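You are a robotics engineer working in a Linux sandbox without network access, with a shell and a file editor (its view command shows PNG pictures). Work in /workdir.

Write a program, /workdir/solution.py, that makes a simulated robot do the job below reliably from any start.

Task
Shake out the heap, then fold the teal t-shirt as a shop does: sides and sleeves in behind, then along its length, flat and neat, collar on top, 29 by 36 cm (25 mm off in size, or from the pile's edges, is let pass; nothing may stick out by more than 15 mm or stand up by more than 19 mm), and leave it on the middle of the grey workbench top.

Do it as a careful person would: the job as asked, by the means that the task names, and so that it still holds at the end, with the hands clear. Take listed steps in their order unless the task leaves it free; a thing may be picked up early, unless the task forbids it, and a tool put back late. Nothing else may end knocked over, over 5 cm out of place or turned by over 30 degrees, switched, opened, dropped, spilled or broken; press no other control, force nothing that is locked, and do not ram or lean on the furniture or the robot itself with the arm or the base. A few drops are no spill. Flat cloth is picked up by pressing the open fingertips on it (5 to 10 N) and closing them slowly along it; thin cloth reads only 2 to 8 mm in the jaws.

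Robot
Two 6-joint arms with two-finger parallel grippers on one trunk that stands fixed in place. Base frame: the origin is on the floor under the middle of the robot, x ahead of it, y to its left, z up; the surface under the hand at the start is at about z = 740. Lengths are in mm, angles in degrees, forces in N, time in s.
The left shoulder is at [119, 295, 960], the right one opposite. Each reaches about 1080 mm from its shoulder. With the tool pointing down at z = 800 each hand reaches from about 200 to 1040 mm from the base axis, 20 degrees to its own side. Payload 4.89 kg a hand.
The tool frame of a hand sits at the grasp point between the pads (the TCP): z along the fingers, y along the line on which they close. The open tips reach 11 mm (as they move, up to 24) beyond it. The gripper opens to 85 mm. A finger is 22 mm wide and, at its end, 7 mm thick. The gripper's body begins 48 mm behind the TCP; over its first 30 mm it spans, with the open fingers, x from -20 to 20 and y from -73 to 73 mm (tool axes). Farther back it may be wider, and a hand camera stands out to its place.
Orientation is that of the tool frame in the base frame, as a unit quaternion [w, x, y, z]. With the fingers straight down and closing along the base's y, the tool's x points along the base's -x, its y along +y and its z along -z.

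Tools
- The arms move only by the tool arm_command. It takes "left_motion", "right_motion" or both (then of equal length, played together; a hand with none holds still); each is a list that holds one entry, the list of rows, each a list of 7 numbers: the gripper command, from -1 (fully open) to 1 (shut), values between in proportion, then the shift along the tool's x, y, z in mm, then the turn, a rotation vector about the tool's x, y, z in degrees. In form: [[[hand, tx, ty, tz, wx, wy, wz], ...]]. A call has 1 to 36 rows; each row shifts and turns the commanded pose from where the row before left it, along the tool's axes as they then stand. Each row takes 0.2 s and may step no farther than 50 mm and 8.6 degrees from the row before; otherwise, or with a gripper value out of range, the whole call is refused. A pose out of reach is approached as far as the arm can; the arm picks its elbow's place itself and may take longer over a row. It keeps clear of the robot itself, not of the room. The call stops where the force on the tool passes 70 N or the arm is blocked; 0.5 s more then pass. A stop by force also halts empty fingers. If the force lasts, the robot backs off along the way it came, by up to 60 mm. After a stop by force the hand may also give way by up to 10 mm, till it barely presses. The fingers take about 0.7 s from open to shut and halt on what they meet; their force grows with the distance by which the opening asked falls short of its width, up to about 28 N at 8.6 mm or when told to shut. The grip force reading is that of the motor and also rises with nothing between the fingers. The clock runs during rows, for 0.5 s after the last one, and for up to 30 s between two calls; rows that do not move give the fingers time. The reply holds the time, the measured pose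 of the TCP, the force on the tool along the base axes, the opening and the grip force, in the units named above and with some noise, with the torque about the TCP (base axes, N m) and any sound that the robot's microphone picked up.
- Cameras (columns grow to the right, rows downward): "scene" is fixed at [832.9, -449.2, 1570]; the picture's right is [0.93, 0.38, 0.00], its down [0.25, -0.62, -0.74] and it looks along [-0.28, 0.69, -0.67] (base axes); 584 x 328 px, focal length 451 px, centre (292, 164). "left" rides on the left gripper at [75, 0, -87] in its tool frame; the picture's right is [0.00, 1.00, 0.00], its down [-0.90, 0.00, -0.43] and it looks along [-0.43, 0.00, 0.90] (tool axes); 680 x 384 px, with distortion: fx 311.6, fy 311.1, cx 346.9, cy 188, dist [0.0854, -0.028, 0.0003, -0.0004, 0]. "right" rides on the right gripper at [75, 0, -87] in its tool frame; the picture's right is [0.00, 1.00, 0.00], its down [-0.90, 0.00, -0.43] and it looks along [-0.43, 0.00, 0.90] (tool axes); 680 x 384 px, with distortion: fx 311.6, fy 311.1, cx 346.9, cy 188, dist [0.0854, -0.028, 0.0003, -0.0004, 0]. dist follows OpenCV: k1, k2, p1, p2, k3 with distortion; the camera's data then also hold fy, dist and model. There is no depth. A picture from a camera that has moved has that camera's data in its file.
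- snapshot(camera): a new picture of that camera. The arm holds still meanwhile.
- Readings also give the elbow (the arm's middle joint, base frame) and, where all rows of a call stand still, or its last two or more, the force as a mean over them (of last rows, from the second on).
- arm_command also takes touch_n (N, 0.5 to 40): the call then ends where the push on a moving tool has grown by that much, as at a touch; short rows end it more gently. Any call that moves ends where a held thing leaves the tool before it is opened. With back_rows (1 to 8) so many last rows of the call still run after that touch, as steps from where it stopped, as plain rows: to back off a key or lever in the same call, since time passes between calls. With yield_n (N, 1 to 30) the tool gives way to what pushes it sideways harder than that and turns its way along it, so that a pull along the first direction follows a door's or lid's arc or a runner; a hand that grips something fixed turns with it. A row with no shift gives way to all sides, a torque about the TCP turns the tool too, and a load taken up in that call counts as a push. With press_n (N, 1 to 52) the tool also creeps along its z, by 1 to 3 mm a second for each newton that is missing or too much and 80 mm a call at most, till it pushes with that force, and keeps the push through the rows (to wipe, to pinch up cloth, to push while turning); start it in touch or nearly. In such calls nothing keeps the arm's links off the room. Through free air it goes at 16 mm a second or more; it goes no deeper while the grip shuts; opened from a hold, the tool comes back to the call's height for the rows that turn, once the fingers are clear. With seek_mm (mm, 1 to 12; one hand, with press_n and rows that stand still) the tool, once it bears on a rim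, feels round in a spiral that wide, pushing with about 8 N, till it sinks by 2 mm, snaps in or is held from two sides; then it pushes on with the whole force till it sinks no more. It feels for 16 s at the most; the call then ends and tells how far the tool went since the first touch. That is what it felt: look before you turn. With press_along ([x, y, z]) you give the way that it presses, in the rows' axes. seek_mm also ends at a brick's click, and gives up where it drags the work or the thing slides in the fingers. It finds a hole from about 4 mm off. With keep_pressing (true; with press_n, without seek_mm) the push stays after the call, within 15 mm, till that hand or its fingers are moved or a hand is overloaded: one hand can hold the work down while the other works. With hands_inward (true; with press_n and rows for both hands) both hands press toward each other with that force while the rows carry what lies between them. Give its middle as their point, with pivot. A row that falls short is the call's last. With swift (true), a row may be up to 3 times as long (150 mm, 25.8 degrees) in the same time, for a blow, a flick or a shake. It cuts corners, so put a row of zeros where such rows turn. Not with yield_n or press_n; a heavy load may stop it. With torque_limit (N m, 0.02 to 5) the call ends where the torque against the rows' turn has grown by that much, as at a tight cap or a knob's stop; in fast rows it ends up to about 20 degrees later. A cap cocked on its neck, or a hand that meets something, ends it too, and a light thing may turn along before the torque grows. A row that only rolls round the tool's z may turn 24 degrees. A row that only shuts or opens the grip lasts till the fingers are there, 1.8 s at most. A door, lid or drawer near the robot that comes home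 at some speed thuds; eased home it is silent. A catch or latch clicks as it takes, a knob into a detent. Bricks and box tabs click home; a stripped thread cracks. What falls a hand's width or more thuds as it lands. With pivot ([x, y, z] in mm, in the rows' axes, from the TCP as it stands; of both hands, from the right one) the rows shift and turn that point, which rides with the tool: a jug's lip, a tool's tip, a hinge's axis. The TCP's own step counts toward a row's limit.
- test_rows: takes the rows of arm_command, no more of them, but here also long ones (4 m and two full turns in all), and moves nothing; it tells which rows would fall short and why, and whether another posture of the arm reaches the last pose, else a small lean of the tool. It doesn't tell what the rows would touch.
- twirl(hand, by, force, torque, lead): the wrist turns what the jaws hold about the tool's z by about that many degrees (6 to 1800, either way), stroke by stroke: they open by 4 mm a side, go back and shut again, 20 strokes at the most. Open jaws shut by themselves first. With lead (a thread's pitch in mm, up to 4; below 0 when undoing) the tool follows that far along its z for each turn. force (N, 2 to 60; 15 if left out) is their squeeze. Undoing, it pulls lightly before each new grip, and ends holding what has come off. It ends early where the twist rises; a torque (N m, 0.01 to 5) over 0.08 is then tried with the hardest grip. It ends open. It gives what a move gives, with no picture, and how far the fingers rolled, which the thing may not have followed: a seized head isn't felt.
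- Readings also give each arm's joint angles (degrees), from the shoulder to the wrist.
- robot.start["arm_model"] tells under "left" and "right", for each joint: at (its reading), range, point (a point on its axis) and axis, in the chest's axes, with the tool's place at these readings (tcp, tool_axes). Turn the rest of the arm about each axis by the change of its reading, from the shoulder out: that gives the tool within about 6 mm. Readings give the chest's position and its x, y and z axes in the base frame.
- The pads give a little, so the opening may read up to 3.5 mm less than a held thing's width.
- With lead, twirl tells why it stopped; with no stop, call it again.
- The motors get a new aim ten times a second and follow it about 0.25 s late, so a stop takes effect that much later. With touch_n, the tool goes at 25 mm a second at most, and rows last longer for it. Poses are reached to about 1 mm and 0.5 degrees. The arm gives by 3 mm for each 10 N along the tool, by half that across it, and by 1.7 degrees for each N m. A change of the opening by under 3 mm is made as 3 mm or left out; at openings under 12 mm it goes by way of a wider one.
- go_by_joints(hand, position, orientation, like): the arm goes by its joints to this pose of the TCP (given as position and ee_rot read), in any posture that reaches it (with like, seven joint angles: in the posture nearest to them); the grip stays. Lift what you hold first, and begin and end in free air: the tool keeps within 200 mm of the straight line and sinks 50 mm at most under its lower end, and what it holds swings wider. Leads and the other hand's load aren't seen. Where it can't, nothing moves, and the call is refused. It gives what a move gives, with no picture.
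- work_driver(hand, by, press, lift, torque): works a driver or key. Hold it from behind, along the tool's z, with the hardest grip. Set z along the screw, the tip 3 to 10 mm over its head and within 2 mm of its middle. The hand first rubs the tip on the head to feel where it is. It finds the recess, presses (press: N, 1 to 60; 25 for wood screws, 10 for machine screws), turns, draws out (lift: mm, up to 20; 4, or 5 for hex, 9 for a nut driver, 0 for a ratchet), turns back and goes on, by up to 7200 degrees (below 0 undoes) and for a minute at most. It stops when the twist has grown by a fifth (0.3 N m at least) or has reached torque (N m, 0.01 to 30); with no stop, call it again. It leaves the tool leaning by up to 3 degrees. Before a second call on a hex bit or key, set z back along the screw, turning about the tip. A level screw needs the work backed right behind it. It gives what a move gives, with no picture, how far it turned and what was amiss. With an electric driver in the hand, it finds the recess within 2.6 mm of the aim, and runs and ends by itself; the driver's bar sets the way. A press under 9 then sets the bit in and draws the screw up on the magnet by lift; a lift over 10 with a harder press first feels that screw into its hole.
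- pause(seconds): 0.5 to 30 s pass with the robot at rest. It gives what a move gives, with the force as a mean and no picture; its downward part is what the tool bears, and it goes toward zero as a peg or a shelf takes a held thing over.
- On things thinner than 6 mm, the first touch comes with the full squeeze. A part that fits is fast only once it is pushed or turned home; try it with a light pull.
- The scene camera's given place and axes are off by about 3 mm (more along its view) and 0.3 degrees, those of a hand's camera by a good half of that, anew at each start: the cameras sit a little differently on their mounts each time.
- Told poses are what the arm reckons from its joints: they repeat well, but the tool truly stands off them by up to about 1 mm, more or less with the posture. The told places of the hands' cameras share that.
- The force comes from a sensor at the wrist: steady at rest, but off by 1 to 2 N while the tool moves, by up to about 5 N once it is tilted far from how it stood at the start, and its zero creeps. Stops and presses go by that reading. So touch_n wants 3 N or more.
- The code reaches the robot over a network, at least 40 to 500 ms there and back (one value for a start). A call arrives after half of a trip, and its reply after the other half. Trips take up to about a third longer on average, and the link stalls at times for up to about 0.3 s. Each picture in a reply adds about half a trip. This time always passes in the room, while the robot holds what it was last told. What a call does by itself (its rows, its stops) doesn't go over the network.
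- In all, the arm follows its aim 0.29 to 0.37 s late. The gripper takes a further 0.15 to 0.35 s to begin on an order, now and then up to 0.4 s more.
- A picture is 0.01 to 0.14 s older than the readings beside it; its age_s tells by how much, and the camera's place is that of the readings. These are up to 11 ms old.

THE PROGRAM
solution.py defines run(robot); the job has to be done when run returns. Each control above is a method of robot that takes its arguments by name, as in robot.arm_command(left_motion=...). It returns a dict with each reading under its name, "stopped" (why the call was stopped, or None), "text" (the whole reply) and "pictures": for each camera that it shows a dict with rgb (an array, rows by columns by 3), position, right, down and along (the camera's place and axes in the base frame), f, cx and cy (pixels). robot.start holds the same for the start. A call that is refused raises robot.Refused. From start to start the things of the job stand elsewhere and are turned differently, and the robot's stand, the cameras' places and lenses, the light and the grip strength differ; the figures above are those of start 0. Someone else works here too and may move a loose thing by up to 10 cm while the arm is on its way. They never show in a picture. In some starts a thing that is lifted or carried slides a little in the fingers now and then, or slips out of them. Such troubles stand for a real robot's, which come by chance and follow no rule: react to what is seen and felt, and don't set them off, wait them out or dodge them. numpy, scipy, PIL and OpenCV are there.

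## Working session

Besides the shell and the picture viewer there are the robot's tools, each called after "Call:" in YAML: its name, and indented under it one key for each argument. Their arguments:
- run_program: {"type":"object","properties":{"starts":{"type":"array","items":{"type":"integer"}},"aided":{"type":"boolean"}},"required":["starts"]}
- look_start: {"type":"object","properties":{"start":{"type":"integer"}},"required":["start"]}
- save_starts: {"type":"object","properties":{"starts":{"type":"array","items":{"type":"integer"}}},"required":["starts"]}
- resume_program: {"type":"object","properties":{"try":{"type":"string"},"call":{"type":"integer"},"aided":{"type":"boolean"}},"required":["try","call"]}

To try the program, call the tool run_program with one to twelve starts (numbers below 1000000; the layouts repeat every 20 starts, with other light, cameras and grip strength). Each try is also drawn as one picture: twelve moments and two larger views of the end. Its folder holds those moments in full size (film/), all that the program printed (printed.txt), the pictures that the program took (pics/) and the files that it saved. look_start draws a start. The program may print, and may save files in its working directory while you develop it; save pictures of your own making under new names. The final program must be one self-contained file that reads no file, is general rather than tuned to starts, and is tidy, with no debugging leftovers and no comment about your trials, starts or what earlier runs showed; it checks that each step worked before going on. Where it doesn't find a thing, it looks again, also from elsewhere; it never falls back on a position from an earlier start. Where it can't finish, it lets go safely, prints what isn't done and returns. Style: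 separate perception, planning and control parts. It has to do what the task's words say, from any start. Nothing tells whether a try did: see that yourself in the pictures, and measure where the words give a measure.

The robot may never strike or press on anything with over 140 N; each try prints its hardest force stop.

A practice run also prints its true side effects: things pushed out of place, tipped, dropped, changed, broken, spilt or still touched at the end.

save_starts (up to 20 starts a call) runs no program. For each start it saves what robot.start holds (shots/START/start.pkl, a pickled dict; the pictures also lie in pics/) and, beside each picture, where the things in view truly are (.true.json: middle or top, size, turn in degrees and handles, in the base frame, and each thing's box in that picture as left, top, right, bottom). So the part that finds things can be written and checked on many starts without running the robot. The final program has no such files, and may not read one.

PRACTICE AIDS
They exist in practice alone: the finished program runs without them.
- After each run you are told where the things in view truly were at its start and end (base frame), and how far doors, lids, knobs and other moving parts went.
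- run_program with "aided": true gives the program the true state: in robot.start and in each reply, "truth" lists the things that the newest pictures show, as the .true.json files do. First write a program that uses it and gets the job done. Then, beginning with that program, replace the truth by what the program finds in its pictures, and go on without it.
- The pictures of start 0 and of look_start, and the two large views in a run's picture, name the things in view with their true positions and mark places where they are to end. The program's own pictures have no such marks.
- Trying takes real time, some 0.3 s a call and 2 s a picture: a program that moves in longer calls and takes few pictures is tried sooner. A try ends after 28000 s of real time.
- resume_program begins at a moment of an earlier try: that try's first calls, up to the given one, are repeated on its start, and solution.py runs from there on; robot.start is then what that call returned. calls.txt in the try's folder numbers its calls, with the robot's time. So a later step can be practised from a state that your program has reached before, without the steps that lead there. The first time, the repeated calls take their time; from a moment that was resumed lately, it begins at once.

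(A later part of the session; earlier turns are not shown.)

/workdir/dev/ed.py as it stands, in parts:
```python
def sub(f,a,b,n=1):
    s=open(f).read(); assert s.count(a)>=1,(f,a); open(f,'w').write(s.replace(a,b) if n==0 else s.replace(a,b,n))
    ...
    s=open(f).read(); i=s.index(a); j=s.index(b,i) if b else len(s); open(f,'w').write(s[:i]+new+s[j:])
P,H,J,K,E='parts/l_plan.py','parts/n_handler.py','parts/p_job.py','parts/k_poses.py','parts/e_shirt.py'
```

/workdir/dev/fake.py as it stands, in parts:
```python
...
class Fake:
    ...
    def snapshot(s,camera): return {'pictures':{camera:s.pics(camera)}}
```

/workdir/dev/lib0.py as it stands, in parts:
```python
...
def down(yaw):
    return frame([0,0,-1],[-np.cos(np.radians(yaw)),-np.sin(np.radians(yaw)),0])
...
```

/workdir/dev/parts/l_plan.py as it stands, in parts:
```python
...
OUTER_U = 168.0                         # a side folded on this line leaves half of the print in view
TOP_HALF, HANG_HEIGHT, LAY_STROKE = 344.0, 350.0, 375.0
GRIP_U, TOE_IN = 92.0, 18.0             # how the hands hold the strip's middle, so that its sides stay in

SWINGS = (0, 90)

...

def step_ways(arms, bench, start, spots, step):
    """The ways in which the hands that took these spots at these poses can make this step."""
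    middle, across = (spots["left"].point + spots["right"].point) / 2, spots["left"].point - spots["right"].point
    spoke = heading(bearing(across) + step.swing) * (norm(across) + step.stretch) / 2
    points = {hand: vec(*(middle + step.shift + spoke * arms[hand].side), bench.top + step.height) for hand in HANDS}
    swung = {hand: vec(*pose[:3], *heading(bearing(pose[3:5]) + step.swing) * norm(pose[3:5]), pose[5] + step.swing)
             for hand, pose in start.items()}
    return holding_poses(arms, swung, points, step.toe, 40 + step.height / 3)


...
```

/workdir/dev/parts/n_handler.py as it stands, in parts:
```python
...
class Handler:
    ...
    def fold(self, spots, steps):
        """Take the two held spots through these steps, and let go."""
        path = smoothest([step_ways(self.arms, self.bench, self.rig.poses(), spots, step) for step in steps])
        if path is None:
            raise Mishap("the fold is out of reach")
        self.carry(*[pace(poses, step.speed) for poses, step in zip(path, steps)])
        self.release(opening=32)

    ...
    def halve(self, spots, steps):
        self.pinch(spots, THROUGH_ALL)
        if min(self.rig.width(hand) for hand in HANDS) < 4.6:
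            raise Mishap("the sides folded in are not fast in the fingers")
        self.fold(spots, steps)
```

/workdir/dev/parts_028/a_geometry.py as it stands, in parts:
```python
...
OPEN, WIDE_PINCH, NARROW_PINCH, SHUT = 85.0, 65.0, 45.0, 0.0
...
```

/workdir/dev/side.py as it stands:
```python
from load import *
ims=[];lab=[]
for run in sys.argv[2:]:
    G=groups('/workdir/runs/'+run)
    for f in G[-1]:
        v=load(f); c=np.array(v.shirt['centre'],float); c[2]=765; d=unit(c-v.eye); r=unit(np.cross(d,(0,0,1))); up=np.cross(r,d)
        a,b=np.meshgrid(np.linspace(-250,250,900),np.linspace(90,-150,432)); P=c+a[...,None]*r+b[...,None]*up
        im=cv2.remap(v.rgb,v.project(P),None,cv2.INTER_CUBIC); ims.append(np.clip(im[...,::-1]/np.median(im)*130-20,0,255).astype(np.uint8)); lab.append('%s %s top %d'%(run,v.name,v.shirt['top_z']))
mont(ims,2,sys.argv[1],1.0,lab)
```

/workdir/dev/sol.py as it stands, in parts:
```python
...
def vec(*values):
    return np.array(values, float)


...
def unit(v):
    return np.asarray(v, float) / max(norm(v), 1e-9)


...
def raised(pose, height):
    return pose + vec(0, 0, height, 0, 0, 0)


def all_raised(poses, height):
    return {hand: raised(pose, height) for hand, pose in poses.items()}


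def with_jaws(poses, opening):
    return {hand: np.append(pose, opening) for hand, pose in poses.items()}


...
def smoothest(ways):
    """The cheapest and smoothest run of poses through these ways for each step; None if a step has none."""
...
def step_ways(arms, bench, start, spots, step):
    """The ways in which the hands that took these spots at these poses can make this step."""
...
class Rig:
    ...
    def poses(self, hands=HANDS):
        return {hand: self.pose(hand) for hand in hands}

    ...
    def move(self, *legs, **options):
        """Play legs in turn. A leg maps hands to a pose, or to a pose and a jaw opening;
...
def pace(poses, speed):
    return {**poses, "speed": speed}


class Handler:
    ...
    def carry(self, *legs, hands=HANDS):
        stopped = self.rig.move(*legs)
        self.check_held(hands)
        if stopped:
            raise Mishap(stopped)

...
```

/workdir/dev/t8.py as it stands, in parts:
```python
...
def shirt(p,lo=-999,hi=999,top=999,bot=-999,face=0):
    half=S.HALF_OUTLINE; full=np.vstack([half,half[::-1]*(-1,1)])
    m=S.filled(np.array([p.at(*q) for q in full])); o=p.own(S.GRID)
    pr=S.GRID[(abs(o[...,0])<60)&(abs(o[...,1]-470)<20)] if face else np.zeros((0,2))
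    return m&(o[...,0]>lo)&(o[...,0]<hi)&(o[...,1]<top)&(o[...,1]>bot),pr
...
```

View /tmp/p.png

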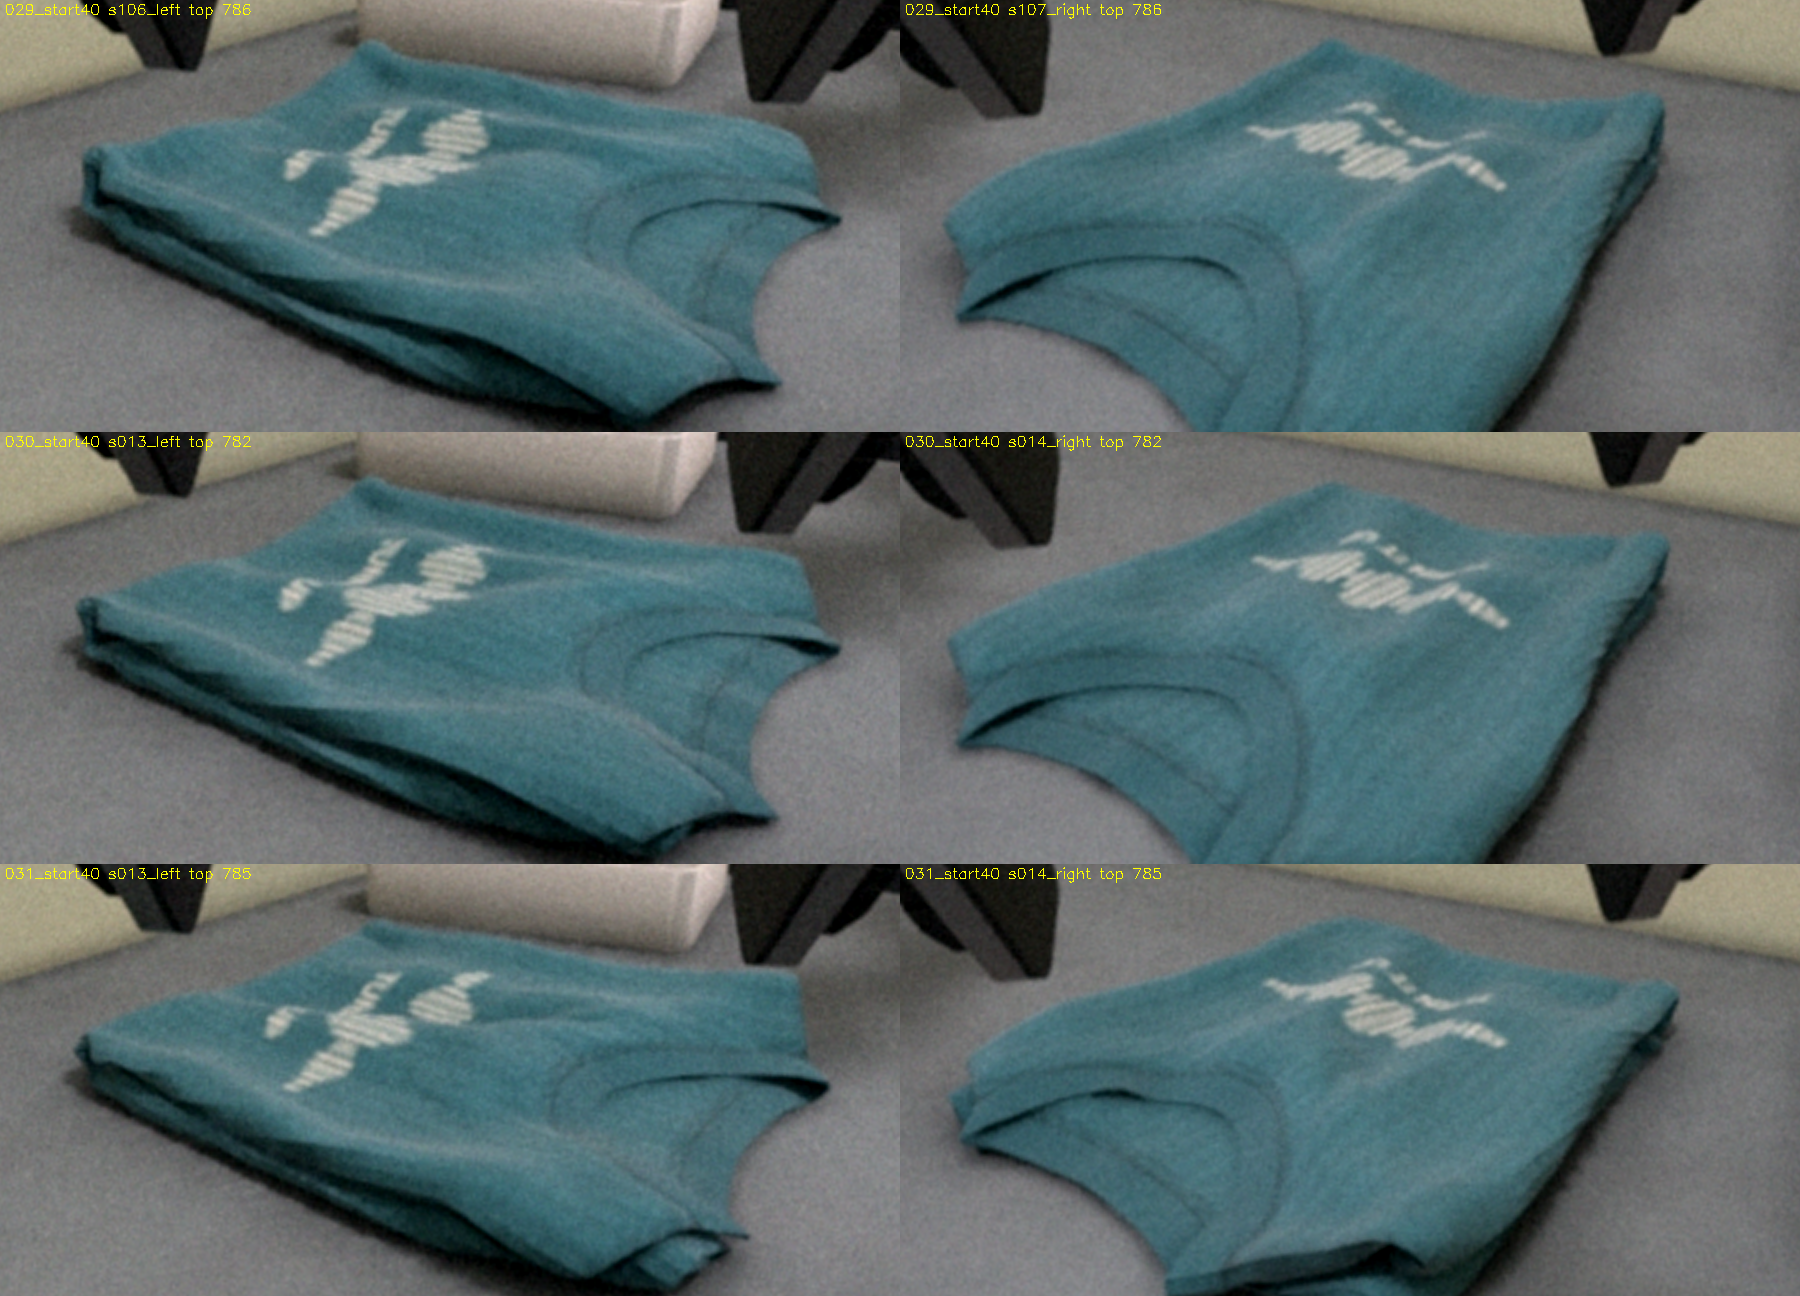

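```bash
cd /workdir/dev; cat parts/k_poses.py parts/m_control.py; cat d2.py; sed -n 1,60p devlog.py
```

```text
# =============================================================================
# Planning: poses that the arms can reach
# =============================================================================

class Mishap(Exception):
    """A step cannot be done, or did not do what it should."""


def raised(pose, height):
    return pose + vec(0, 0, height, 0, 0, 0)


def all_raised(poses, height):
    return {hand: raised(pose, height) for hand, pose in poses.items()}


def with_jaws(poses, opening):
    return {hand: np.append(pose, opening) for hand, pose in poses.items()}


def air_pose(arm, point, yaw, lean=(0.0, 0.0), most=110):
    """A pose at this point that leans as asked, or outwards or inwards from that as the reach demands."""
    outwards = unit(np.asarray(point[:2]) - arm.base[:2])
    for extra in [*range(0, most + 1, 4), *range(-4, -61, -4)]:
        pose = vec(*point, *(outwards * extra + lean), yaw)
        if arm.reaches(pose, 16):
            return pose
    return None


def air_poses(arms, points, yaws, least=0.0):
    """Poses for the hands at these points, all drawn towards the robot by the same step until they are in reach."""
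    shift = vec(0, 0, 0)
    for _ in range(80):
        poses = {hand: air_pose(arms[hand], point + shift, yaws[hand], least * unit((point - arms[hand].base)[:2]))
                 for hand, point in points.items()}
        stuck = [hand for hand, pose in poses.items() if pose is None]
        if not stuck:
            return poses
        arm = arms[stuck[0]]
        home = arm.base + vec(450, -arm.side * 100, 200) - points[stuck[0]] - shift
        shift += 10 * unit(home * (1, 1 if len(points) == 1 else 0.2, 1))
    raise Mishap("no pose within reach")


def arm_balls(arm, pose):
    chain, share = arm.chain(pose), np.linspace(0, 1, 8)[:, None]
    return np.vstack([np.column_stack([a + (b - a) * share, np.full(8, radius)])
                      for a, b, radius in zip(chain[:-1], chain[1:], (105, 105, 52, 45, 45, 48, 35))])


def gap_between(left, right):
    return float(np.min(spatial.distance.cdist(left[:, :3], right[:, :3]) - left[:, 3:] - right[:, 3]))


def clearance(arms, poses):
    """The smallest gap between the two arms at these poses."""
    return gap_between(*(arm_balls(arms[hand], poses[hand]) for hand in HANDS))


def route(arms, start, goal):
    """Waypoints from these poses to those on which the arms keep apart: together, in turn, or by a wider place."""
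    def least_gap(stops):
        legs = zip([start, *stops], stops)
        return min(clearance(arms, {hand: a[hand] + (b[hand] - a[hand]) * t for hand in HANDS})
                   for a, b in legs for t in np.linspace(0.1, 0.9, 9))

    def ways(a, b):
        return [[b], [{**a, "right": b["right"]}, b], [{**a, "left": b["left"]}, b]]

    options = ways(start, goal)
    apart = vec(*unit(goal["left"][:2] - goal["right"][:2]) + vec(0, 0.5), 0) * 45
    wide = {hand: air_pose(arms[hand], pose[:3] + apart * arms[hand].side + vec(0, 0, 30), pose[5], pose[3:5])
            for hand, pose in goal.items()}
    if all(pose is not None for pose in wide.values()):
        options += [stops + [goal] for stops in ways(start, wide)]
    aside = air_pose(arms["right"], start["right"][:3] + vec(-30, -260, 70), start["right"][5])
    if aside is not None:
        options.append([{**start, "right": aside}, {**goal, "right": aside}, goal])
    enough = min(40.0, clearance(arms, start), clearance(arms, goal))
    return max(options, key=lambda stops: min(least_gap(stops), enough))


TILTS = sorted((abs(roll) + 3 * abs(twist) + twist ** 2 / 5, roll, twist) for twist in (0, 6, -6, 12, -12, 20, -20, 32, -32)
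               for roll in (0, 8, -8, 16, -16, 24, -24, 33, -33, 44, -44, 58, -58))


def holding_poses(arms, start, points, toe, most_lean):
    """Ways to bring the shut fingertips from these poses to these points, toed in by an angle, as (cost, tilts, poses),
    cheapest first. For reach and room the hands roll about the line between them, which does not twist the cloth."""
    along = vec(*unit((points["left"] - points["right"])[:2]), 0)

    def choices(hand):
        for cost, roll, twist in TILTS:
            tilt = turn(along * roll) @ turn(vec(*left_of(along), 0) * (twist + toe * arms[hand].side))
            lean, yaw = lean_and_yaw(tilt @ tool_axes(start[hand]))
            pose = tip_pose(points[hand], lean, start[hand][5] + wrap(yaw - start[hand][5]), SHUT)
            if norm(lean) < most_lean and arms[hand].reaches(pose, 16):
                yield cost, (roll, twist), pose, arm_balls(arms[hand], pose)

    return sorted(((left[0] + right[0] + 6 * max(0.0, 32 - gap_between(left[3], right[3])),
                    vec(*left[1], *right[1]), {"left": left[2], "right": right[2]})
                   for left, right in product(*(islice(choices(hand), 28) for hand in HANDS))), key=lambda way: way[0])


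def smoothest(ways):
    """The cheapest and smoothest run of poses through these ways for each step; None if a step has none."""
    if not all(ways):
        return None
    best = [(0.0, np.zeros(4), [])]
    for step in ways:
        best = [min(((total + cost + norm(tilts - last) ** 2 / 30, tilts, path + [poses]) for total, last, path in best),
                    key=lambda entry: entry[0]) for cost, tilts, poses in step[:40]]
    return min(best, key=lambda entry: entry[0])[2]


def camera_pose(arm, eye, target, yaw):
    """A pose from which the hand's camera looks at the target, from the eye or as near as the arm gets."""
    eye = np.array(eye, float)
    for _ in range(60):
        along = unit(target - eye)
        for twist in (0, -15, 15, -30):
            top = vec(*-heading(yaw + twist), 0)
            top = unit(top - along * (top @ along))
            axes = np.column_stack([top, np.cross(along, top), along]) @ turn([0, CAMERA_PITCH, 0])
            lean, spin = lean_and_yaw(axes)
            pose = vec(*(eye - axes @ CAMERA_AT), *lean, yaw + wrap(spin - yaw))
            if arm.reaches(pose):
                return pose
        eye += 15 * unit(arm.base + vec(400, -arm.side * 150, 300) - eye)
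    raise Mishap("no view within reach")


def tip_pose(point, lean, yaw, opening):
    """The pose that puts the lowest part of the fingertips at this point."""
    pose = vec(*point, *lean, yaw)
    axes = tool_axes(pose)
    pose[:3] -= axes[:, 2] * tip_depth(opening)
    pose[2] += 11 * abs(axes[2, 0])
    return pose


def pinch_choices(arm, point, closing, style):
    """Yields (cost, pose) with both fingertips on the point: upright and closing along this bearing come first."""
    options = [(abs(skew) + abs(lean) + abs(yaw - style.yaw) / 10, lean, yaw)
               for skew in range(-style.skew, style.skew + 1, 15) for lean in (-45, -36, -28, -20, -10, 0, 10, 20, 28, 35)
               for yaw in wrap(closing - 90 + skew, 180) + vec(-180, 0, 180) if abs(yaw - arm.azimuth(point)) < 190]
    for cost, lean, yaw in sorted(options) if norm(point[:2] - arm.base[:2]) < 1060 else []:
        pose = tip_pose(point, heading(yaw) * lean, yaw, style.opening)
        if arm.reaches(pose) and arm.reaches(raised(pose, 70)):
            yield cost, pose


# =============================================================================
# Control: moving the hands and taking pictures
# =============================================================================

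class Rig:
    """The robot as the job uses it: poses in the base frame in, readings out."""

    def __init__(self, robot):
        self.robot = robot
        self.readings = robot.start
        chest = np.array(robot.start["chest position"], float)
        self.arms = {hand: Arm(hand, robot.start["arm_model"][hand], chest) for hand in HANDS}
        self.jaws = {hand: min(OPEN, self.width(hand)) for hand in HANDS}
        self.gains = {}

    def width(self, hand):
        return self.readings[hand + "_width"]

    def grip(self, hand):
        return self.readings[hand + "_grasp_force"]

    def holds(self, hand):
        return self.jaws[hand] == SHUT and self.width(hand) > 1.5

    def force(self, hand):
        return np.array(self.readings[hand + "_wrist_force"], float)

    def pose(self, hand):
        w, x, y, z = self.readings[hand + "_ee_rot"]
        lean, yaw = lean_and_yaw(Rotation.from_quat([x, y, z, w]).as_matrix())
        pose = vec(*self.readings[hand + "_position"], *lean, yaw)
        roll = self.arms[hand].side * self.readings[hand + "_joint angles"][6]
        pose[5] += 360 * round((roll - self.arms[hand].links(pose)[2]) / 360)
        return pose

    def poses(self, hands=HANDS):
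        return {hand: self.pose(hand) for hand in hands}

    def view(self, camera):
        picture = self.robot.snapshot(camera=camera)["pictures"][camera]
        return View(picture, robot_balls(self.arms, self.readings), self.gains.get(camera, 1.0))

    def move(self, *legs, **options):
        """Play legs in turn. A leg maps hands to a pose, or to a pose and a jaw opening;
        "speed" (mm a row) or "rows" set its pace."""
        hands = [hand for hand in HANDS if any(hand in leg for leg in legs)]
        now = {hand: np.append(self.pose(hand), self.jaws[hand]) for hand in hands}
        tracks = {hand: [] for hand in hands}
        swift = any(leg.get("speed", 45) > 48 for leg in legs)
        for leg in legs:
            goal = {hand: np.append(leg.get(hand, []), now[hand][len(leg.get(hand, [])):]) for hand in hands}
            count = leg.get("rows", 1)
            for hand in hands:
                change = goal[hand] - now[hand]
                count = max(count, int(np.ceil(norm(change[:3]) / leg.get("speed", 45))),
                            int(np.ceil(np.hypot(norm(change[3:5]), change[5]) / (20 if swift else 6.6))))
            for hand in hands:
                for step in range(1, count + 1):
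                    state = now[hand] + (goal[hand] - now[hand]) * step / count
                    state[6] = goal[hand][6]
                    tracks[hand].append(state)
            now = goal
        return self.play(tracks, **({"swift": True} if swift else {}), **options)

    def play(self, tracks, **options):
        """Run equally long tracks of states (pose and jaw opening); tells why they stopped early, if so."""
        length = len(next(iter(tracks.values())))
        for first in range(0, length, 36):
            motions = {}
            for hand, track in tracks.items():
                last, rows = self.pose(hand), []
                for state in track[first:first + 36]:
                    axes = tool_axes(last)
                    spin = Rotation.from_matrix(axes.T @ tool_axes(state)).as_rotvec(degrees=True)
                    rows.append([float(np.clip(1 - 2 * state[6] / OPEN, -1, 1)),
                                 *(axes.T @ (state[:3] - last[:3])).tolist(), *spin.tolist()])
                    last = state
                motions[hand + "_motion"] = [rows]
                self.jaws[hand] = float(last[6])
            self.readings = self.robot.arm_command(**motions, **options)
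            if self.readings["stopped"]:
                return self.readings["stopped"]
        return None

    def travel(self, goal, opening=NARROW_PINCH):
        """The legs that take these hands to these poses with the arms kept apart."""
        start = self.poses()
        return [{**stop, **with_jaws({hand: stop[hand] for hand in goal}, opening), "speed": 140}
                for stop in route(self.arms, start, {**start, **goal})]
VAR={}
def run(robot):
    globals().update(ROUNDS=9,ROUNDS_FOR_ONE_GO=9); globals().update(VAR.get(START,{})); log(VAR.get(START))
    s=Dev(Logged(robot)); print(s.run())
    if s.stage==PILE: s.inspect()
"""Development only: wraps the robot to log calls, pictures and truth."""
import time,pickle,numpy as np
class Logged:
    def __init__(s,robot):
        s._r=robot; s.Refused=robot.Refused; s.t0=time.time(); s.n=0; s.k=0
        s.start=dict(robot.start); s.last=s.start; s.truth=s.start.get('truth')
        if 'arm_model' not in s.start:
            s.start['arm_model']=pickle.load(open('/workdir/shots/0/start.pkl','rb'))['arm_model']
    def shirt(s):
        sh=[t for t in (s.truth or []) if 'shirt' in t['name']]
        return sh[0] if sh else None
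    def __getattr__(s,name):
        f=getattr(s._r,name)
        def g(**kw):
            t=time.time(); r=f(**kw); s.k+=1
            if r.get('truth'): s.truth=r['truth']
            if name=='snapshot':
                cam=kw['camera']
                pickle.dump(dict(pic=r['pictures'][cam],truth=r.get('truth'),state={k:v for k,v in s.last.items() if k not in('pictures','text')},cam=cam),open('s%03d_%s.pkl'%(s.k,cam),'wb'))
                sh=s.shirt()
                log('  #%d snap'%s.k,cam,'' if not sh or not r.get('truth') else 'oc %s neck %s open %.2f top %d'%(np.array(sh['own_corners'],int).tolist(),np.array(sh['neck'],int).tolist(),sh['lies_open'],sh['top_z']))
            elif 'time' in r:
                hs=[h for h in('left','right') if h+'_motion' in kw]
                log('  #%d [%4.0f +%.0f] t=%.1f (+%.1f, %s rows)'%(s.k,time.time()-s.t0,time.time()-t,r['time'],r['time']-s.last.get('time',0),len(kw[hs[0]+'_motion'][0]) if hs else name),{k:v for k,v in kw.items() if 'motion' not in k} or '',*['%s %s F%s w%.1f g%.0f'%(h[0].upper(),np.round(r[h+'_position']).astype(int).tolist(),r[h+'_wrist_force'],r[h+'_width'],r[h+'_grasp_force']) for h in hs],r['stopped'] or '',*[l for l in r['text'].split('\n') if not l.startswith(('left_','right_','time','chest','left joints','right joints','stopped'))])
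                s.last=r
            return r
        return g
def log(*a):
    with open('log.txt','a') as f: print(*a,file=f)
```

```bash
cd /workdir/dev; cat > x3_body.py <<'E'
def body(s,C,spots,steps,onward):
    rig,h,b=s.rig,s.handler,s.bench
    if 'end_h' in C: steps=steps[:-2]+[steps[-2]._replace(height=max(30,C['end_h'])),steps[-1]._replace(height=C['end_h'])]
    if 'end_e' in C: steps=steps[:-2]+[t._replace(stretch=C['end_e']) for t in steps[-2:]]
    if 'end_toe' in C: steps=steps[:-2]+[t._replace(toe=C['end_toe']) for t in steps[-2:]]
    path=smoothest([step_ways(rig.arms,b,rig.poses(),spots,t) for t in steps])
    h.carry(*[pace(p,t.speed) for p,t in zip(path,steps)])
    p=rig.poses(); log('END',{k:np.round(q) for k,q in p.items()})
    across=vec(*unit(p['left'][:2]-p['right'][:2]),0,0,0,0); side={'left':1,'right':-1}
    def at(far,out,dz): return {k:raised(q,dz)+onward*far+across*out*side[k] for k,q in p.items()}
    def tell(what):
        rig.robot.snapshot(camera='scene'); sh=rig.robot.shirt()
        open('/workdir/dev/results.txt','a').write('     %s top %.1f neck %s hem %s\n'%(what,sh['top_z'],sh['neck'],sh['own_corners'][:2]))
    if 'wipe' in C:
        far,out,dz,op=C['wipe']
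        rig.move({**with_jaws(all_raised(p,dz),op),'rows':4},pace(at(far,out,dz),15),pace(at(far,out,dz+45),25))
    else: rig.move({**with_jaws(all_raised(p,3),32),'rows':4},pace(at(0,0,45),25))
    tell(C.get('wipe'))
    for (f0,o0,z0),(f1,o1,z1),op in C.get('strokes',[]):
        rig.move(with_jaws(at(f0,o0,45),op),pace(at(f0,o0,z0),20),pace(at(f1,o1,z1),15),pace(at(f1,o1,45),25))
        tell(((f0,o0,z0),(f1,o1,z1),op))
    rig.move(at(-40,0,120))
E
echo "wipe=(40,0,-2,36),strokes=[((-25,38,2),(35,38,0),0),((-8,40,-8),(-2,42,-8),0),((-170,25,-4),(-170,30,-4),0)]" > queue.txt
```

```text
(no output)
```

Call:
resume_program:
  try: "029_start40"
  call: 94
  aided: true

```text
start 40: the program ran to its end; ended at 238 s after 21 calls; force stops 0; side effects: none; picture: runs/032_start40/film.png
truly, at the start (base frame, mm): teal t-shirt middle [592.0, 276.0, 786.0], its own corners (two of the hem, then the upper outer ends) [[494.0, 319.0, 742.0], [525.0, 300.0, 741.0], [495.0, 237.0, 770.0], [496.0, 250.0, 744.0]], the middle of its top edge [650.0, 255.0, 819.0], 12% lying open; washing basket middle [801.0, -118.0, 775.0], turned -173.0 degrees
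truly, at the end (base frame, mm): middle of the grey workbench top top [605.0, 260.0, 740.0], turned -90.0 degrees; teal t-shirt middle [687.0, 231.0, 753.0], its own corners (two of the hem, then the upper outer ends) [[521.0, 173.0, 744.0], [514.0, 304.0, 742.0], [619.0, 251.0, 745.0], [606.0, 236.0, 756.0]], the middle of its top edge [520.0, 227.0, 744.0], 27% lying open; washing basket middle [801.0, -118.0, 775.0], turned -173.0 degrees
{'wipe': (40, 0, -2, 36), 'strokes': [((-25, 38, 2), (35, 38, 0), 0), ((-8, 40, -8), (-2, 42, -8), 0), ((-170, 25, -4), (-170, 30, -4), 0)]} stage 3 widths [272, 272, 280, 288, 284] span 290 len 347 out 6 angle 183 mid [676. 233.] | true sides [273. 311. 250. 314.] top 777 hem from top [[-52.0, -16.0], [79.0, -16.0]] z [744. 742. 745. 756.] []
```

```bash
cd /workdir/dev; tail -5 results.txt; grep END ../runs/032*/log.txt;  python side.py /tmp/p.png 030_start40 032_start40
```

```text
     (40, 0, -2, 36) top 781.0 neck [520.0, 227.0, 744.0] hem [[521.0, 173.0, 744.0], [514.0, 304.0, 742.0]]
     ((-25, 38, 2), (35, 38, 0), 0) top 777.0 neck [520.0, 227.0, 744.0] hem [[521.0, 173.0, 744.0], [514.0, 304.0, 742.0]]
     ((-8, 40, -8), (-2, 42, -8), 0) top 777.0 neck [520.0, 227.0, 744.0] hem [[521.0, 173.0, 744.0], [514.0, 304.0, 742.0]]
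     ((-170, 25, -4), (-170, 30, -4), 0) top 777.0 neck [520.0, 227.0, 744.0] hem [[521.0, 173.0, 744.0], [514.0, 304.0, 742.0]]
032_start40 {'wipe': (40, 0, -2, 36), 'strokes': [((-25, 38, 2), (35, 38, 0), 0), ((-8, 40, -8), (-2, 42, -8), 0), ((-170, 25, -4), (-170, 30, -4), 0)]} stage 3 widths [272, 272, 280, 288, 284] span 290 len 347 out 6 angle 183 mid [676. 233.] | true sides [273. 311. 250. 314.] top 777 hem from top [[-52.0, -16.0], [79.0, -16.0]] z [744. 742. 745. 756.] []
END {'left': array([810., 326., 789.,   0.,   0.,  90.]), 'right': array([811., 132., 793.,   0.,  28.,  90.])}
```

View /tmp/p.png

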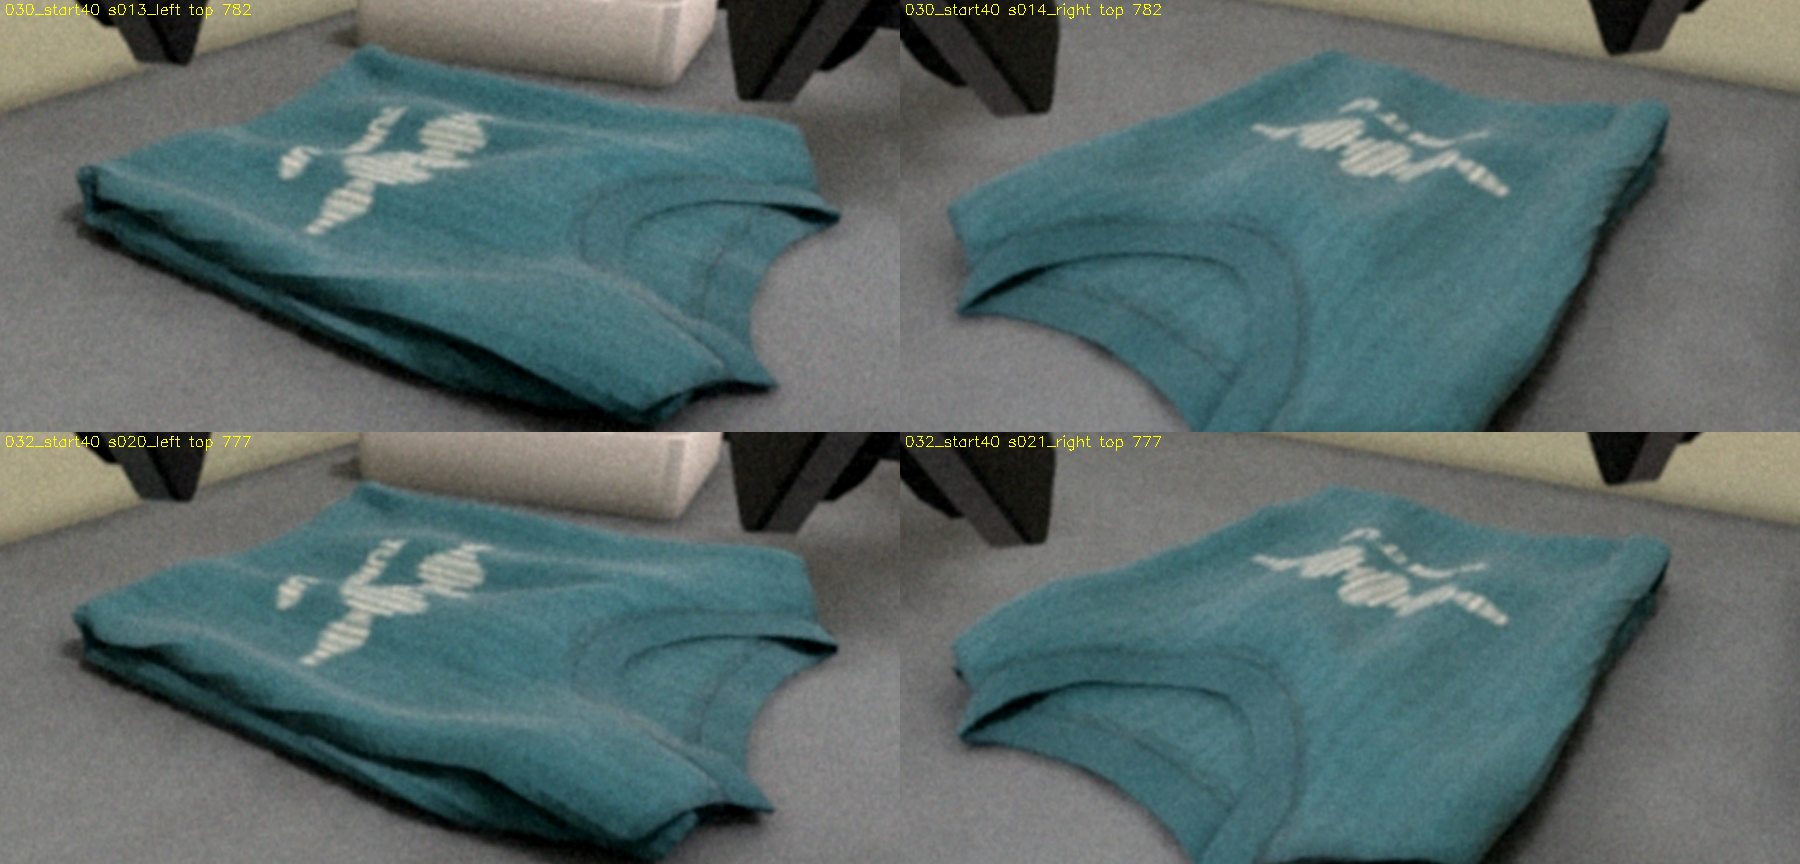

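```bash
cd /workdir/dev; echo "strokes=[((-30,38,2),(35,38,0),0),((-30,10,2),(35,10,0),0),((-30,40,0),(35,40,-4),0)]" > queue.txt
```

```text
(no output)
```

Call:
resume_program:
  try: "029_start40"
  call: 94
  aided: true

```text
start 40: the program ran to its end; ended at 237 s after 21 calls; force stops 0; side effects: none; picture: runs/033_start40/film.png
truly, at the start (base frame, mm): teal t-shirt middle [592.0, 276.0, 786.0], its own corners (two of the hem, then the upper outer ends) [[494.0, 319.0, 742.0], [525.0, 300.0, 741.0], [495.0, 237.0, 770.0], [496.0, 250.0, 744.0]], the middle of its top edge [650.0, 255.0, 819.0], 12% lying open; washing basket middle [801.0, -118.0, 775.0], turned -173.0 degrees
truly, at the end (base frame, mm): middle of the grey workbench top top [605.0, 260.0, 740.0], turned -90.0 degrees; teal t-shirt middle [684.0, 232.0, 753.0], its own corners (two of the hem, then the upper outer ends) [[521.0, 176.0, 744.0], [513.0, 309.0, 747.0], [624.0, 252.0, 745.0], [601.0, 237.0, 755.0]], the middle of its top edge [515.0, 225.0, 744.0], 28% lying open; washing basket middle [801.0, -118.0, 775.0], turned -173.0 degrees
{'strokes': [((-30, 38, 2), (35, 38, 0), 0), ((-30, 10, 2), (35, 10, 0), 0), ((-30, 40, 0), (35, 40, -4), 0)]} stage 3 widths [273, 272, 280, 284, 286] span 288 len 348 out 5 angle 183 mid [672. 232.] | true sides [277. 312. 260. 311.] top 779 hem from top [[-48.0, -20.0], [85.0, -19.0]] z [744. 747. 745. 755.] []
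```

```bash
cd /workdir/dev; tail -5 results.txt;  python side.py /tmp/p.png 033_start40
```

```text
     None top 786.0 neck [515.0, 225.0, 744.0] hem [[521.0, 176.0, 744.0], [513.0, 309.0, 747.0]]
     ((-30, 38, 2), (35, 38, 0), 0) top 779.0 neck [515.0, 225.0, 744.0] hem [[521.0, 176.0, 744.0], [513.0, 309.0, 747.0]]
     ((-30, 10, 2), (35, 10, 0), 0) top 779.0 neck [515.0, 225.0, 744.0] hem [[521.0, 176.0, 744.0], [513.0, 309.0, 747.0]]
     ((-30, 40, 0), (35, 40, -4), 0) top 779.0 neck [515.0, 225.0, 744.0] hem [[521.0, 176.0, 744.0], [513.0, 309.0, 747.0]]
033_start40 {'strokes': [((-30, 38, 2), (35, 38, 0), 0), ((-30, 10, 2), (35, 10, 0), 0), ((-30, 40, 0), (35, 40, -4), 0)]} stage 3 widths [273, 272, 280, 284, 286] span 288 len 348 out 5 angle 183 mid [672. 232.] | true sides [277. 312. 260. 311.] top 779 hem from top [[-48.0, -20.0], [85.0, -19.0]] z [744. 747. 745. 755.] []
```

View /tmp/p.png

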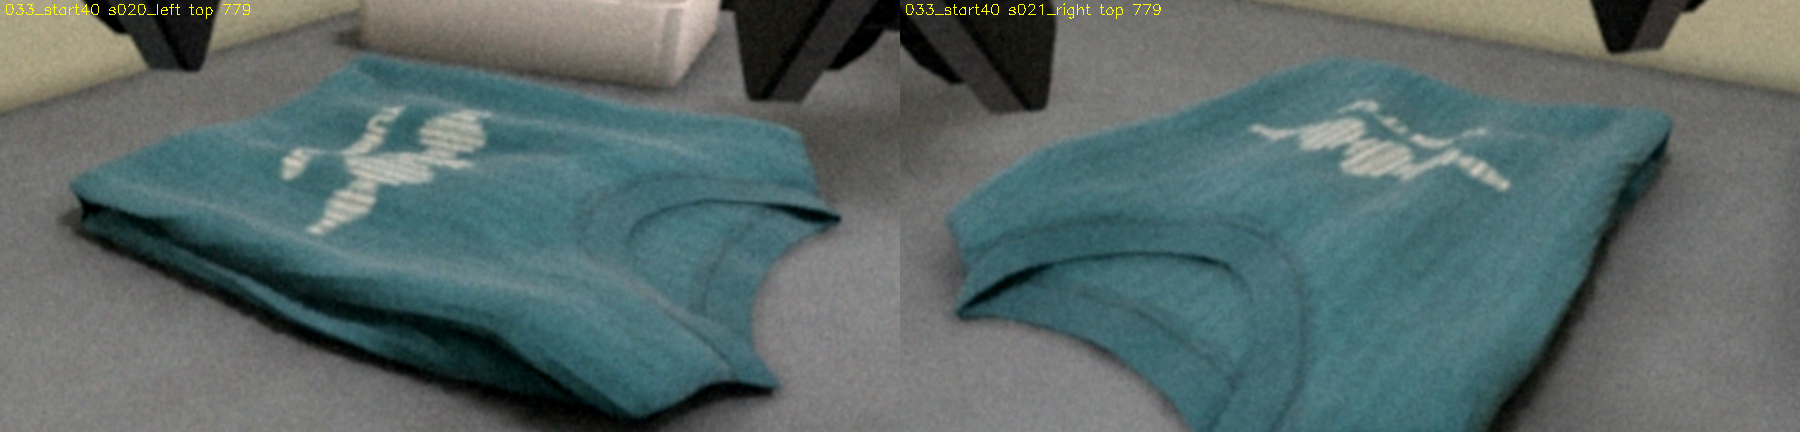

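```bash
cd /workdir/dev; cat ed.py; grep -n "SHUT\b.*=" parts/a_geometry.py; cat > e34.py <<'E'
from ed import *
L='parts/l_plan.py'
sub(L,'TOP_HALF, HANG_HEIGHT, LAY_STROKE = 344.0, 350.0, 375.0','TOP_HALF, HANG_HEIGHT, LAY_STROKE = 352.0, 355.0, 378.0')
sub(L,'''def step_ways(''','''def smoothing_steps(steps):
    """Stroke the corners of the fold that these steps have laid, so that they lie down."""
    last, onward = steps[-1], unit(steps[-1].shift - steps[-2].shift)
    return [last._replace(shift=last.shift + onward * stroke, height=height, stretch=2 * (CORNER_U - GRIP_U), speed=speed)
            for stroke, height, speed in ((-30, 70, 45), (-30, 26, 20), (35, 24, 15), (35, 70, 25))]


def step_ways(''')
sub(L,'''so that its sides stay in

SWINGS''','''so that its sides stay in
CORNER_U = 130.0
SWINGS''')
N='parts/n_handler.py'
sub(N,'''        self.fold(spots, steps)
''','''        start, strokes = self.rig.poses(), smoothing_steps(steps)
        self.fold(spots, steps)
        path = smoothest([step_ways(self.arms, self.bench, start, spots, step) for step in strokes])
        if path:
            self.rig.move(path[0], with_jaws(path[0], SHUT), *[pace(poses, step.speed) for poses, step in zip(path, strokes)])
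''')
E
python e34.py; python build.py d1.py d2.py; cat d1.py; sed -n 1,80p t8.py
```

```text
def sub(f,a,b,n=1):
    s=open(f).read(); assert s.count(a)>=1,(f,a); open(f,'w').write(s.replace(a,b) if n==0 else s.replace(a,b,n))
def between(f,a,b,new):
    s=open(f).read(); i=s.index(a); j=s.index(b,i) if b else len(s); open(f,'w').write(s[:i]+new+s[j:])
P,H,J,K,E='parts/l_plan.py','parts/n_handler.py','parts/p_job.py','parts/k_poses.py','parts/e_shirt.py'
11:OPEN, WIDE_PINCH, NARROW_PINCH, SHUT = 85.0, 65.0, 45.0, 0.0
from devlog import log
import os,re,pickle
START=int(re.findall(r'\d+',os.getcwd())[-1]) if 'start' in os.getcwd() else 0
_print=print
def print(*a): _print(*a); log('>>',*a)
def describe(l):
    if l.score: log('LOOK share %.2f score %.0f rival %.0f angle %.0f print %.0f'%(l.share,l.score,l.rival,l.whole.angle,l.print_area),' '.join('%s %.1f/%.1f'%(k,l.matched[k,-1],l.matched[k,1]) for k in SEAMS))
_pinch=Handler.pinch
def pinch(s,spots,style,aside=()):
    p=pinch_poses(s.arms,s.bench,spots,style); log('pinch',p and {h:q.round().tolist() for h,q in p.items()}); _pinch(s,spots,style,aside)
Handler.pinch=pinch
_relay=Handler.relay
def relay(s,layout,hold):
    log('HOLD',hold.near_side,hold.on_line,{h:layout.whole.own(p.point).round().tolist() for h,p in hold.spots.items()},'face up',layout.face_up,np.round(overhangs(layout,hold)),np.round(first_fold_place(s.bench,hold.near_side,20))); _relay(s,layout,hold)
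Handler.relay=relay
_cp=smoothest
def smoothest(ways):
    p=_cp(ways)
    log('   path',*[' '.join('%s%s'%(h[0].upper(),r[3:].round().astype(int).tolist()) for h,r in q.items())+';' for q in p or []])
    return p
_ps=plan_halving
def plan_halving(arms,bench,spots,way):
    import time; t=time.process_time()
    p=_ps(arms,bench,spots,way)
    log('HALVE',None if p is None else 'shift %s swing %d pile off middle %s cpu %.1f'%(p[0][5].shift.round(),p[0][5].swing,(p[1]-bench.middle).round(),time.process_time()-t)); return p
_pf=pile_faults
def pile_faults(*a):
    f=_pf(*a); log('FAULTS',f); return f
class Dev(Job):
    def survey(s):
        l=super().survey(); b=s.bench
        pickle.dump((b.near,b.far,b.right,b.left,b.top,b.things,s.rig.gains),open('bench.pkl','wb'))
        log('bench',np.round([b.near,b.far,b.right,b.left]),b.free_from()); return l
    def look(s):
        l=super().look(); describe(l)
        if s.stage>=STRIP and l.found:
            o=s.shape=Oblong(l.mask,s.collar_way); w=o.sides[1]-o.sides[0]; sh=s.rig.robot.shirt()
            s.line='stage %d widths %s span %.0f len %.0f out %.0f angle %.0f mid %s'%(s.stage,[int(np.median(a)) for a in np.array_split(w,5)],o.span,o.length,o.sticks_out,o.place.angle,o.middle.round())
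            if sh:
                c=np.array(sh['corners'])[:,:2]; own=np.array(sh['own_corners'])
                s.line+=' | true sides %s top %d hem from top %s z %s'%(np.linalg.norm(c-np.roll(c,1,0),axis=1).round(),sh['top_z'],(o.place.own(own[:2,:2])-(0,o.top)).round().tolist(),own[:,2])
            log('SHAPE',s.line)
        return l
    def inspect(s):
        rig,b,c=s.rig,s.bench,s.shape.middle
        rig.move(*rig.travel({'left':camera_pose(rig.arms['left'],vec(c[0]-200,c[1]+330,b.top+200),vec(*c,b.top),-60),'right':camera_pose(rig.arms['right'],vec(c[0]-300,c[1]-230,b.top+200),vec(*c,b.top),40)},OPEN))
        rig.view('left'); rig.view('right')
"""dry run with synthetic plan views: t8.py START:mode (a = first side laid away)"""
import os,sys,glob,pickle,numpy as np; sys.path.insert(0,'/workdir/dev'); sys.path.insert(0,'/workdir')
from fake import Fake
import solution as S
os.makedirs('/tmp/fk',exist_ok=True); os.chdir('/tmp/fk')
import cv2
def filled(polygon):
    mask = np.zeros(S.GRID.shape[:2], np.uint8)
    cv2.fillPoly(mask, [np.round(S.to_cell(polygon) * 8).astype(np.int32)], 1, shift=3)
    return mask > 0
S.filled=filled; S.ROUNDS_FOR_ONE_GO=99; S.ROUNDS=7
class Plan:
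    def __init__(s,mask,face): s.mask=mask; s.seen=np.ones_like(mask); s.face=face
    def cloth(s): return s.mask
def shirt(p,lo=-999,hi=999,top=999,bot=-999,face=0):
    half=S.HALF_OUTLINE; full=np.vstack([half,half[::-1]*(-1,1)])
    m=S.filled(np.array([p.at(*q) for q in full])); o=p.own(S.GRID)
    pr=S.GRID[(abs(o[...,0])<60)&(abs(o[...,1]-470)<20)] if face else np.zeros((0,2))
    return m&(o[...,0]>lo)&(o[...,0]<hi)&(o[...,1]<top)&(o[...,1]>bot),pr
def log_eyes(j): pass
real=S.find_print
S.find_print=lambda plan,m: plan.face if hasattr(plan,'face') else real(plan,m)
S.find_creases=lambda plan,m: np.zeros((0,2))
for a in sys.argv[1:]:
    k,mode=a.split(':'); k=int(k)
    open('log.txt','w'); print('== start',a)
    f=Fake(k,lambda cam: pickle.load(open(sorted(glob.glob(os.path.dirname(sorted(glob.glob('/workdir/runs/*_start%d/s002_left.pkl'%k))[-1])+'/s00[234]_%s.pkl'%cam))[0],'rb'))['pic'])
    j=S.Dev(S.Logged(f)); seq=[]
    def look():
        b=j.bench; y0=b.free_from()
        if not seq:
            away='a' in mode; r='r' in mode; x,y=S.first_fold_place(b,not away,46 if r else 20); x+=-126 if away else 126; y-=46 if r else 20
            P=S.Placement((x,y+680),-90) if r else S.Placement((x,y),90); tri=S.filled(np.array([(b.near+40,y0+80),(b.near+40,y0+830),(b.near+500,y0+330)]))
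            F=S.Placement((b.near+300,y0+720),-98) if r else S.Placement((b.near+270,y0+40),104)
            cut=lambda w,far: ((-999,w) if far==(not r) else (-w,999))
            seq.extend([(tri,np.zeros((0,2))),shirt(F,*(cut(190,False) if away else ()),face=1),shirt(P,*cut(143,away),face=1),shirt(P,-138,138,face=1),shirt(P,-145,145,bot=330,face=1)])
            if 'm' in mode: seq.insert(1,shirt(F,*cut(200,True)))
            if 'n' in mode: seq.insert(1,shirt(F,*cut(200,False)))
            j.i=0
        m=S.vec(b.near+230,(y0+b.left)/2)
        if j.stage==S.PILE: m=j.pile_place-S.vec(60,-25)
        j.look_from({'left':m+S.vec(0,180),'right':m-S.vec(0,230)},(-130,110)); log_eyes(j)
        l=S.Layout(Plan(*seq[min(j.i,len(seq)-1)]),b); j.i+=1; S.describe(l); return l
    j.look=look
    j.handler=None
    S.Handler.trailing_tip=lambda s:S.Spot(S.vec(max(s.bench.near+170,550),s.bench.free_from()+200),0)
    print(j.run())
    if 's' in mode:
        for hands in(['left'],['right'],S.HANDS):
            j.rig.move(*j.rig.travel(j.handler.abreast({'left':700,'right':100},{'left':90,'right':90})(460,600,20)))
            j.rig.move({h:[*j.rig.pose(h),0] for h in hands}); j.handler.set_down()
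    if 'v' in mode: print(''.join(l[:200].rstrip()+'\n' for l in open('log.txt') if not l.startswith('  #')))
    print(''.join(l[:330].rstrip()+'\n' for l in open('log.txt') if l.startswith(('HALVE','   path','bench','HOLD'))),[l for l in open('log.txt') if l.startswith('pinch')][-1],'time',f.r['time'])
```

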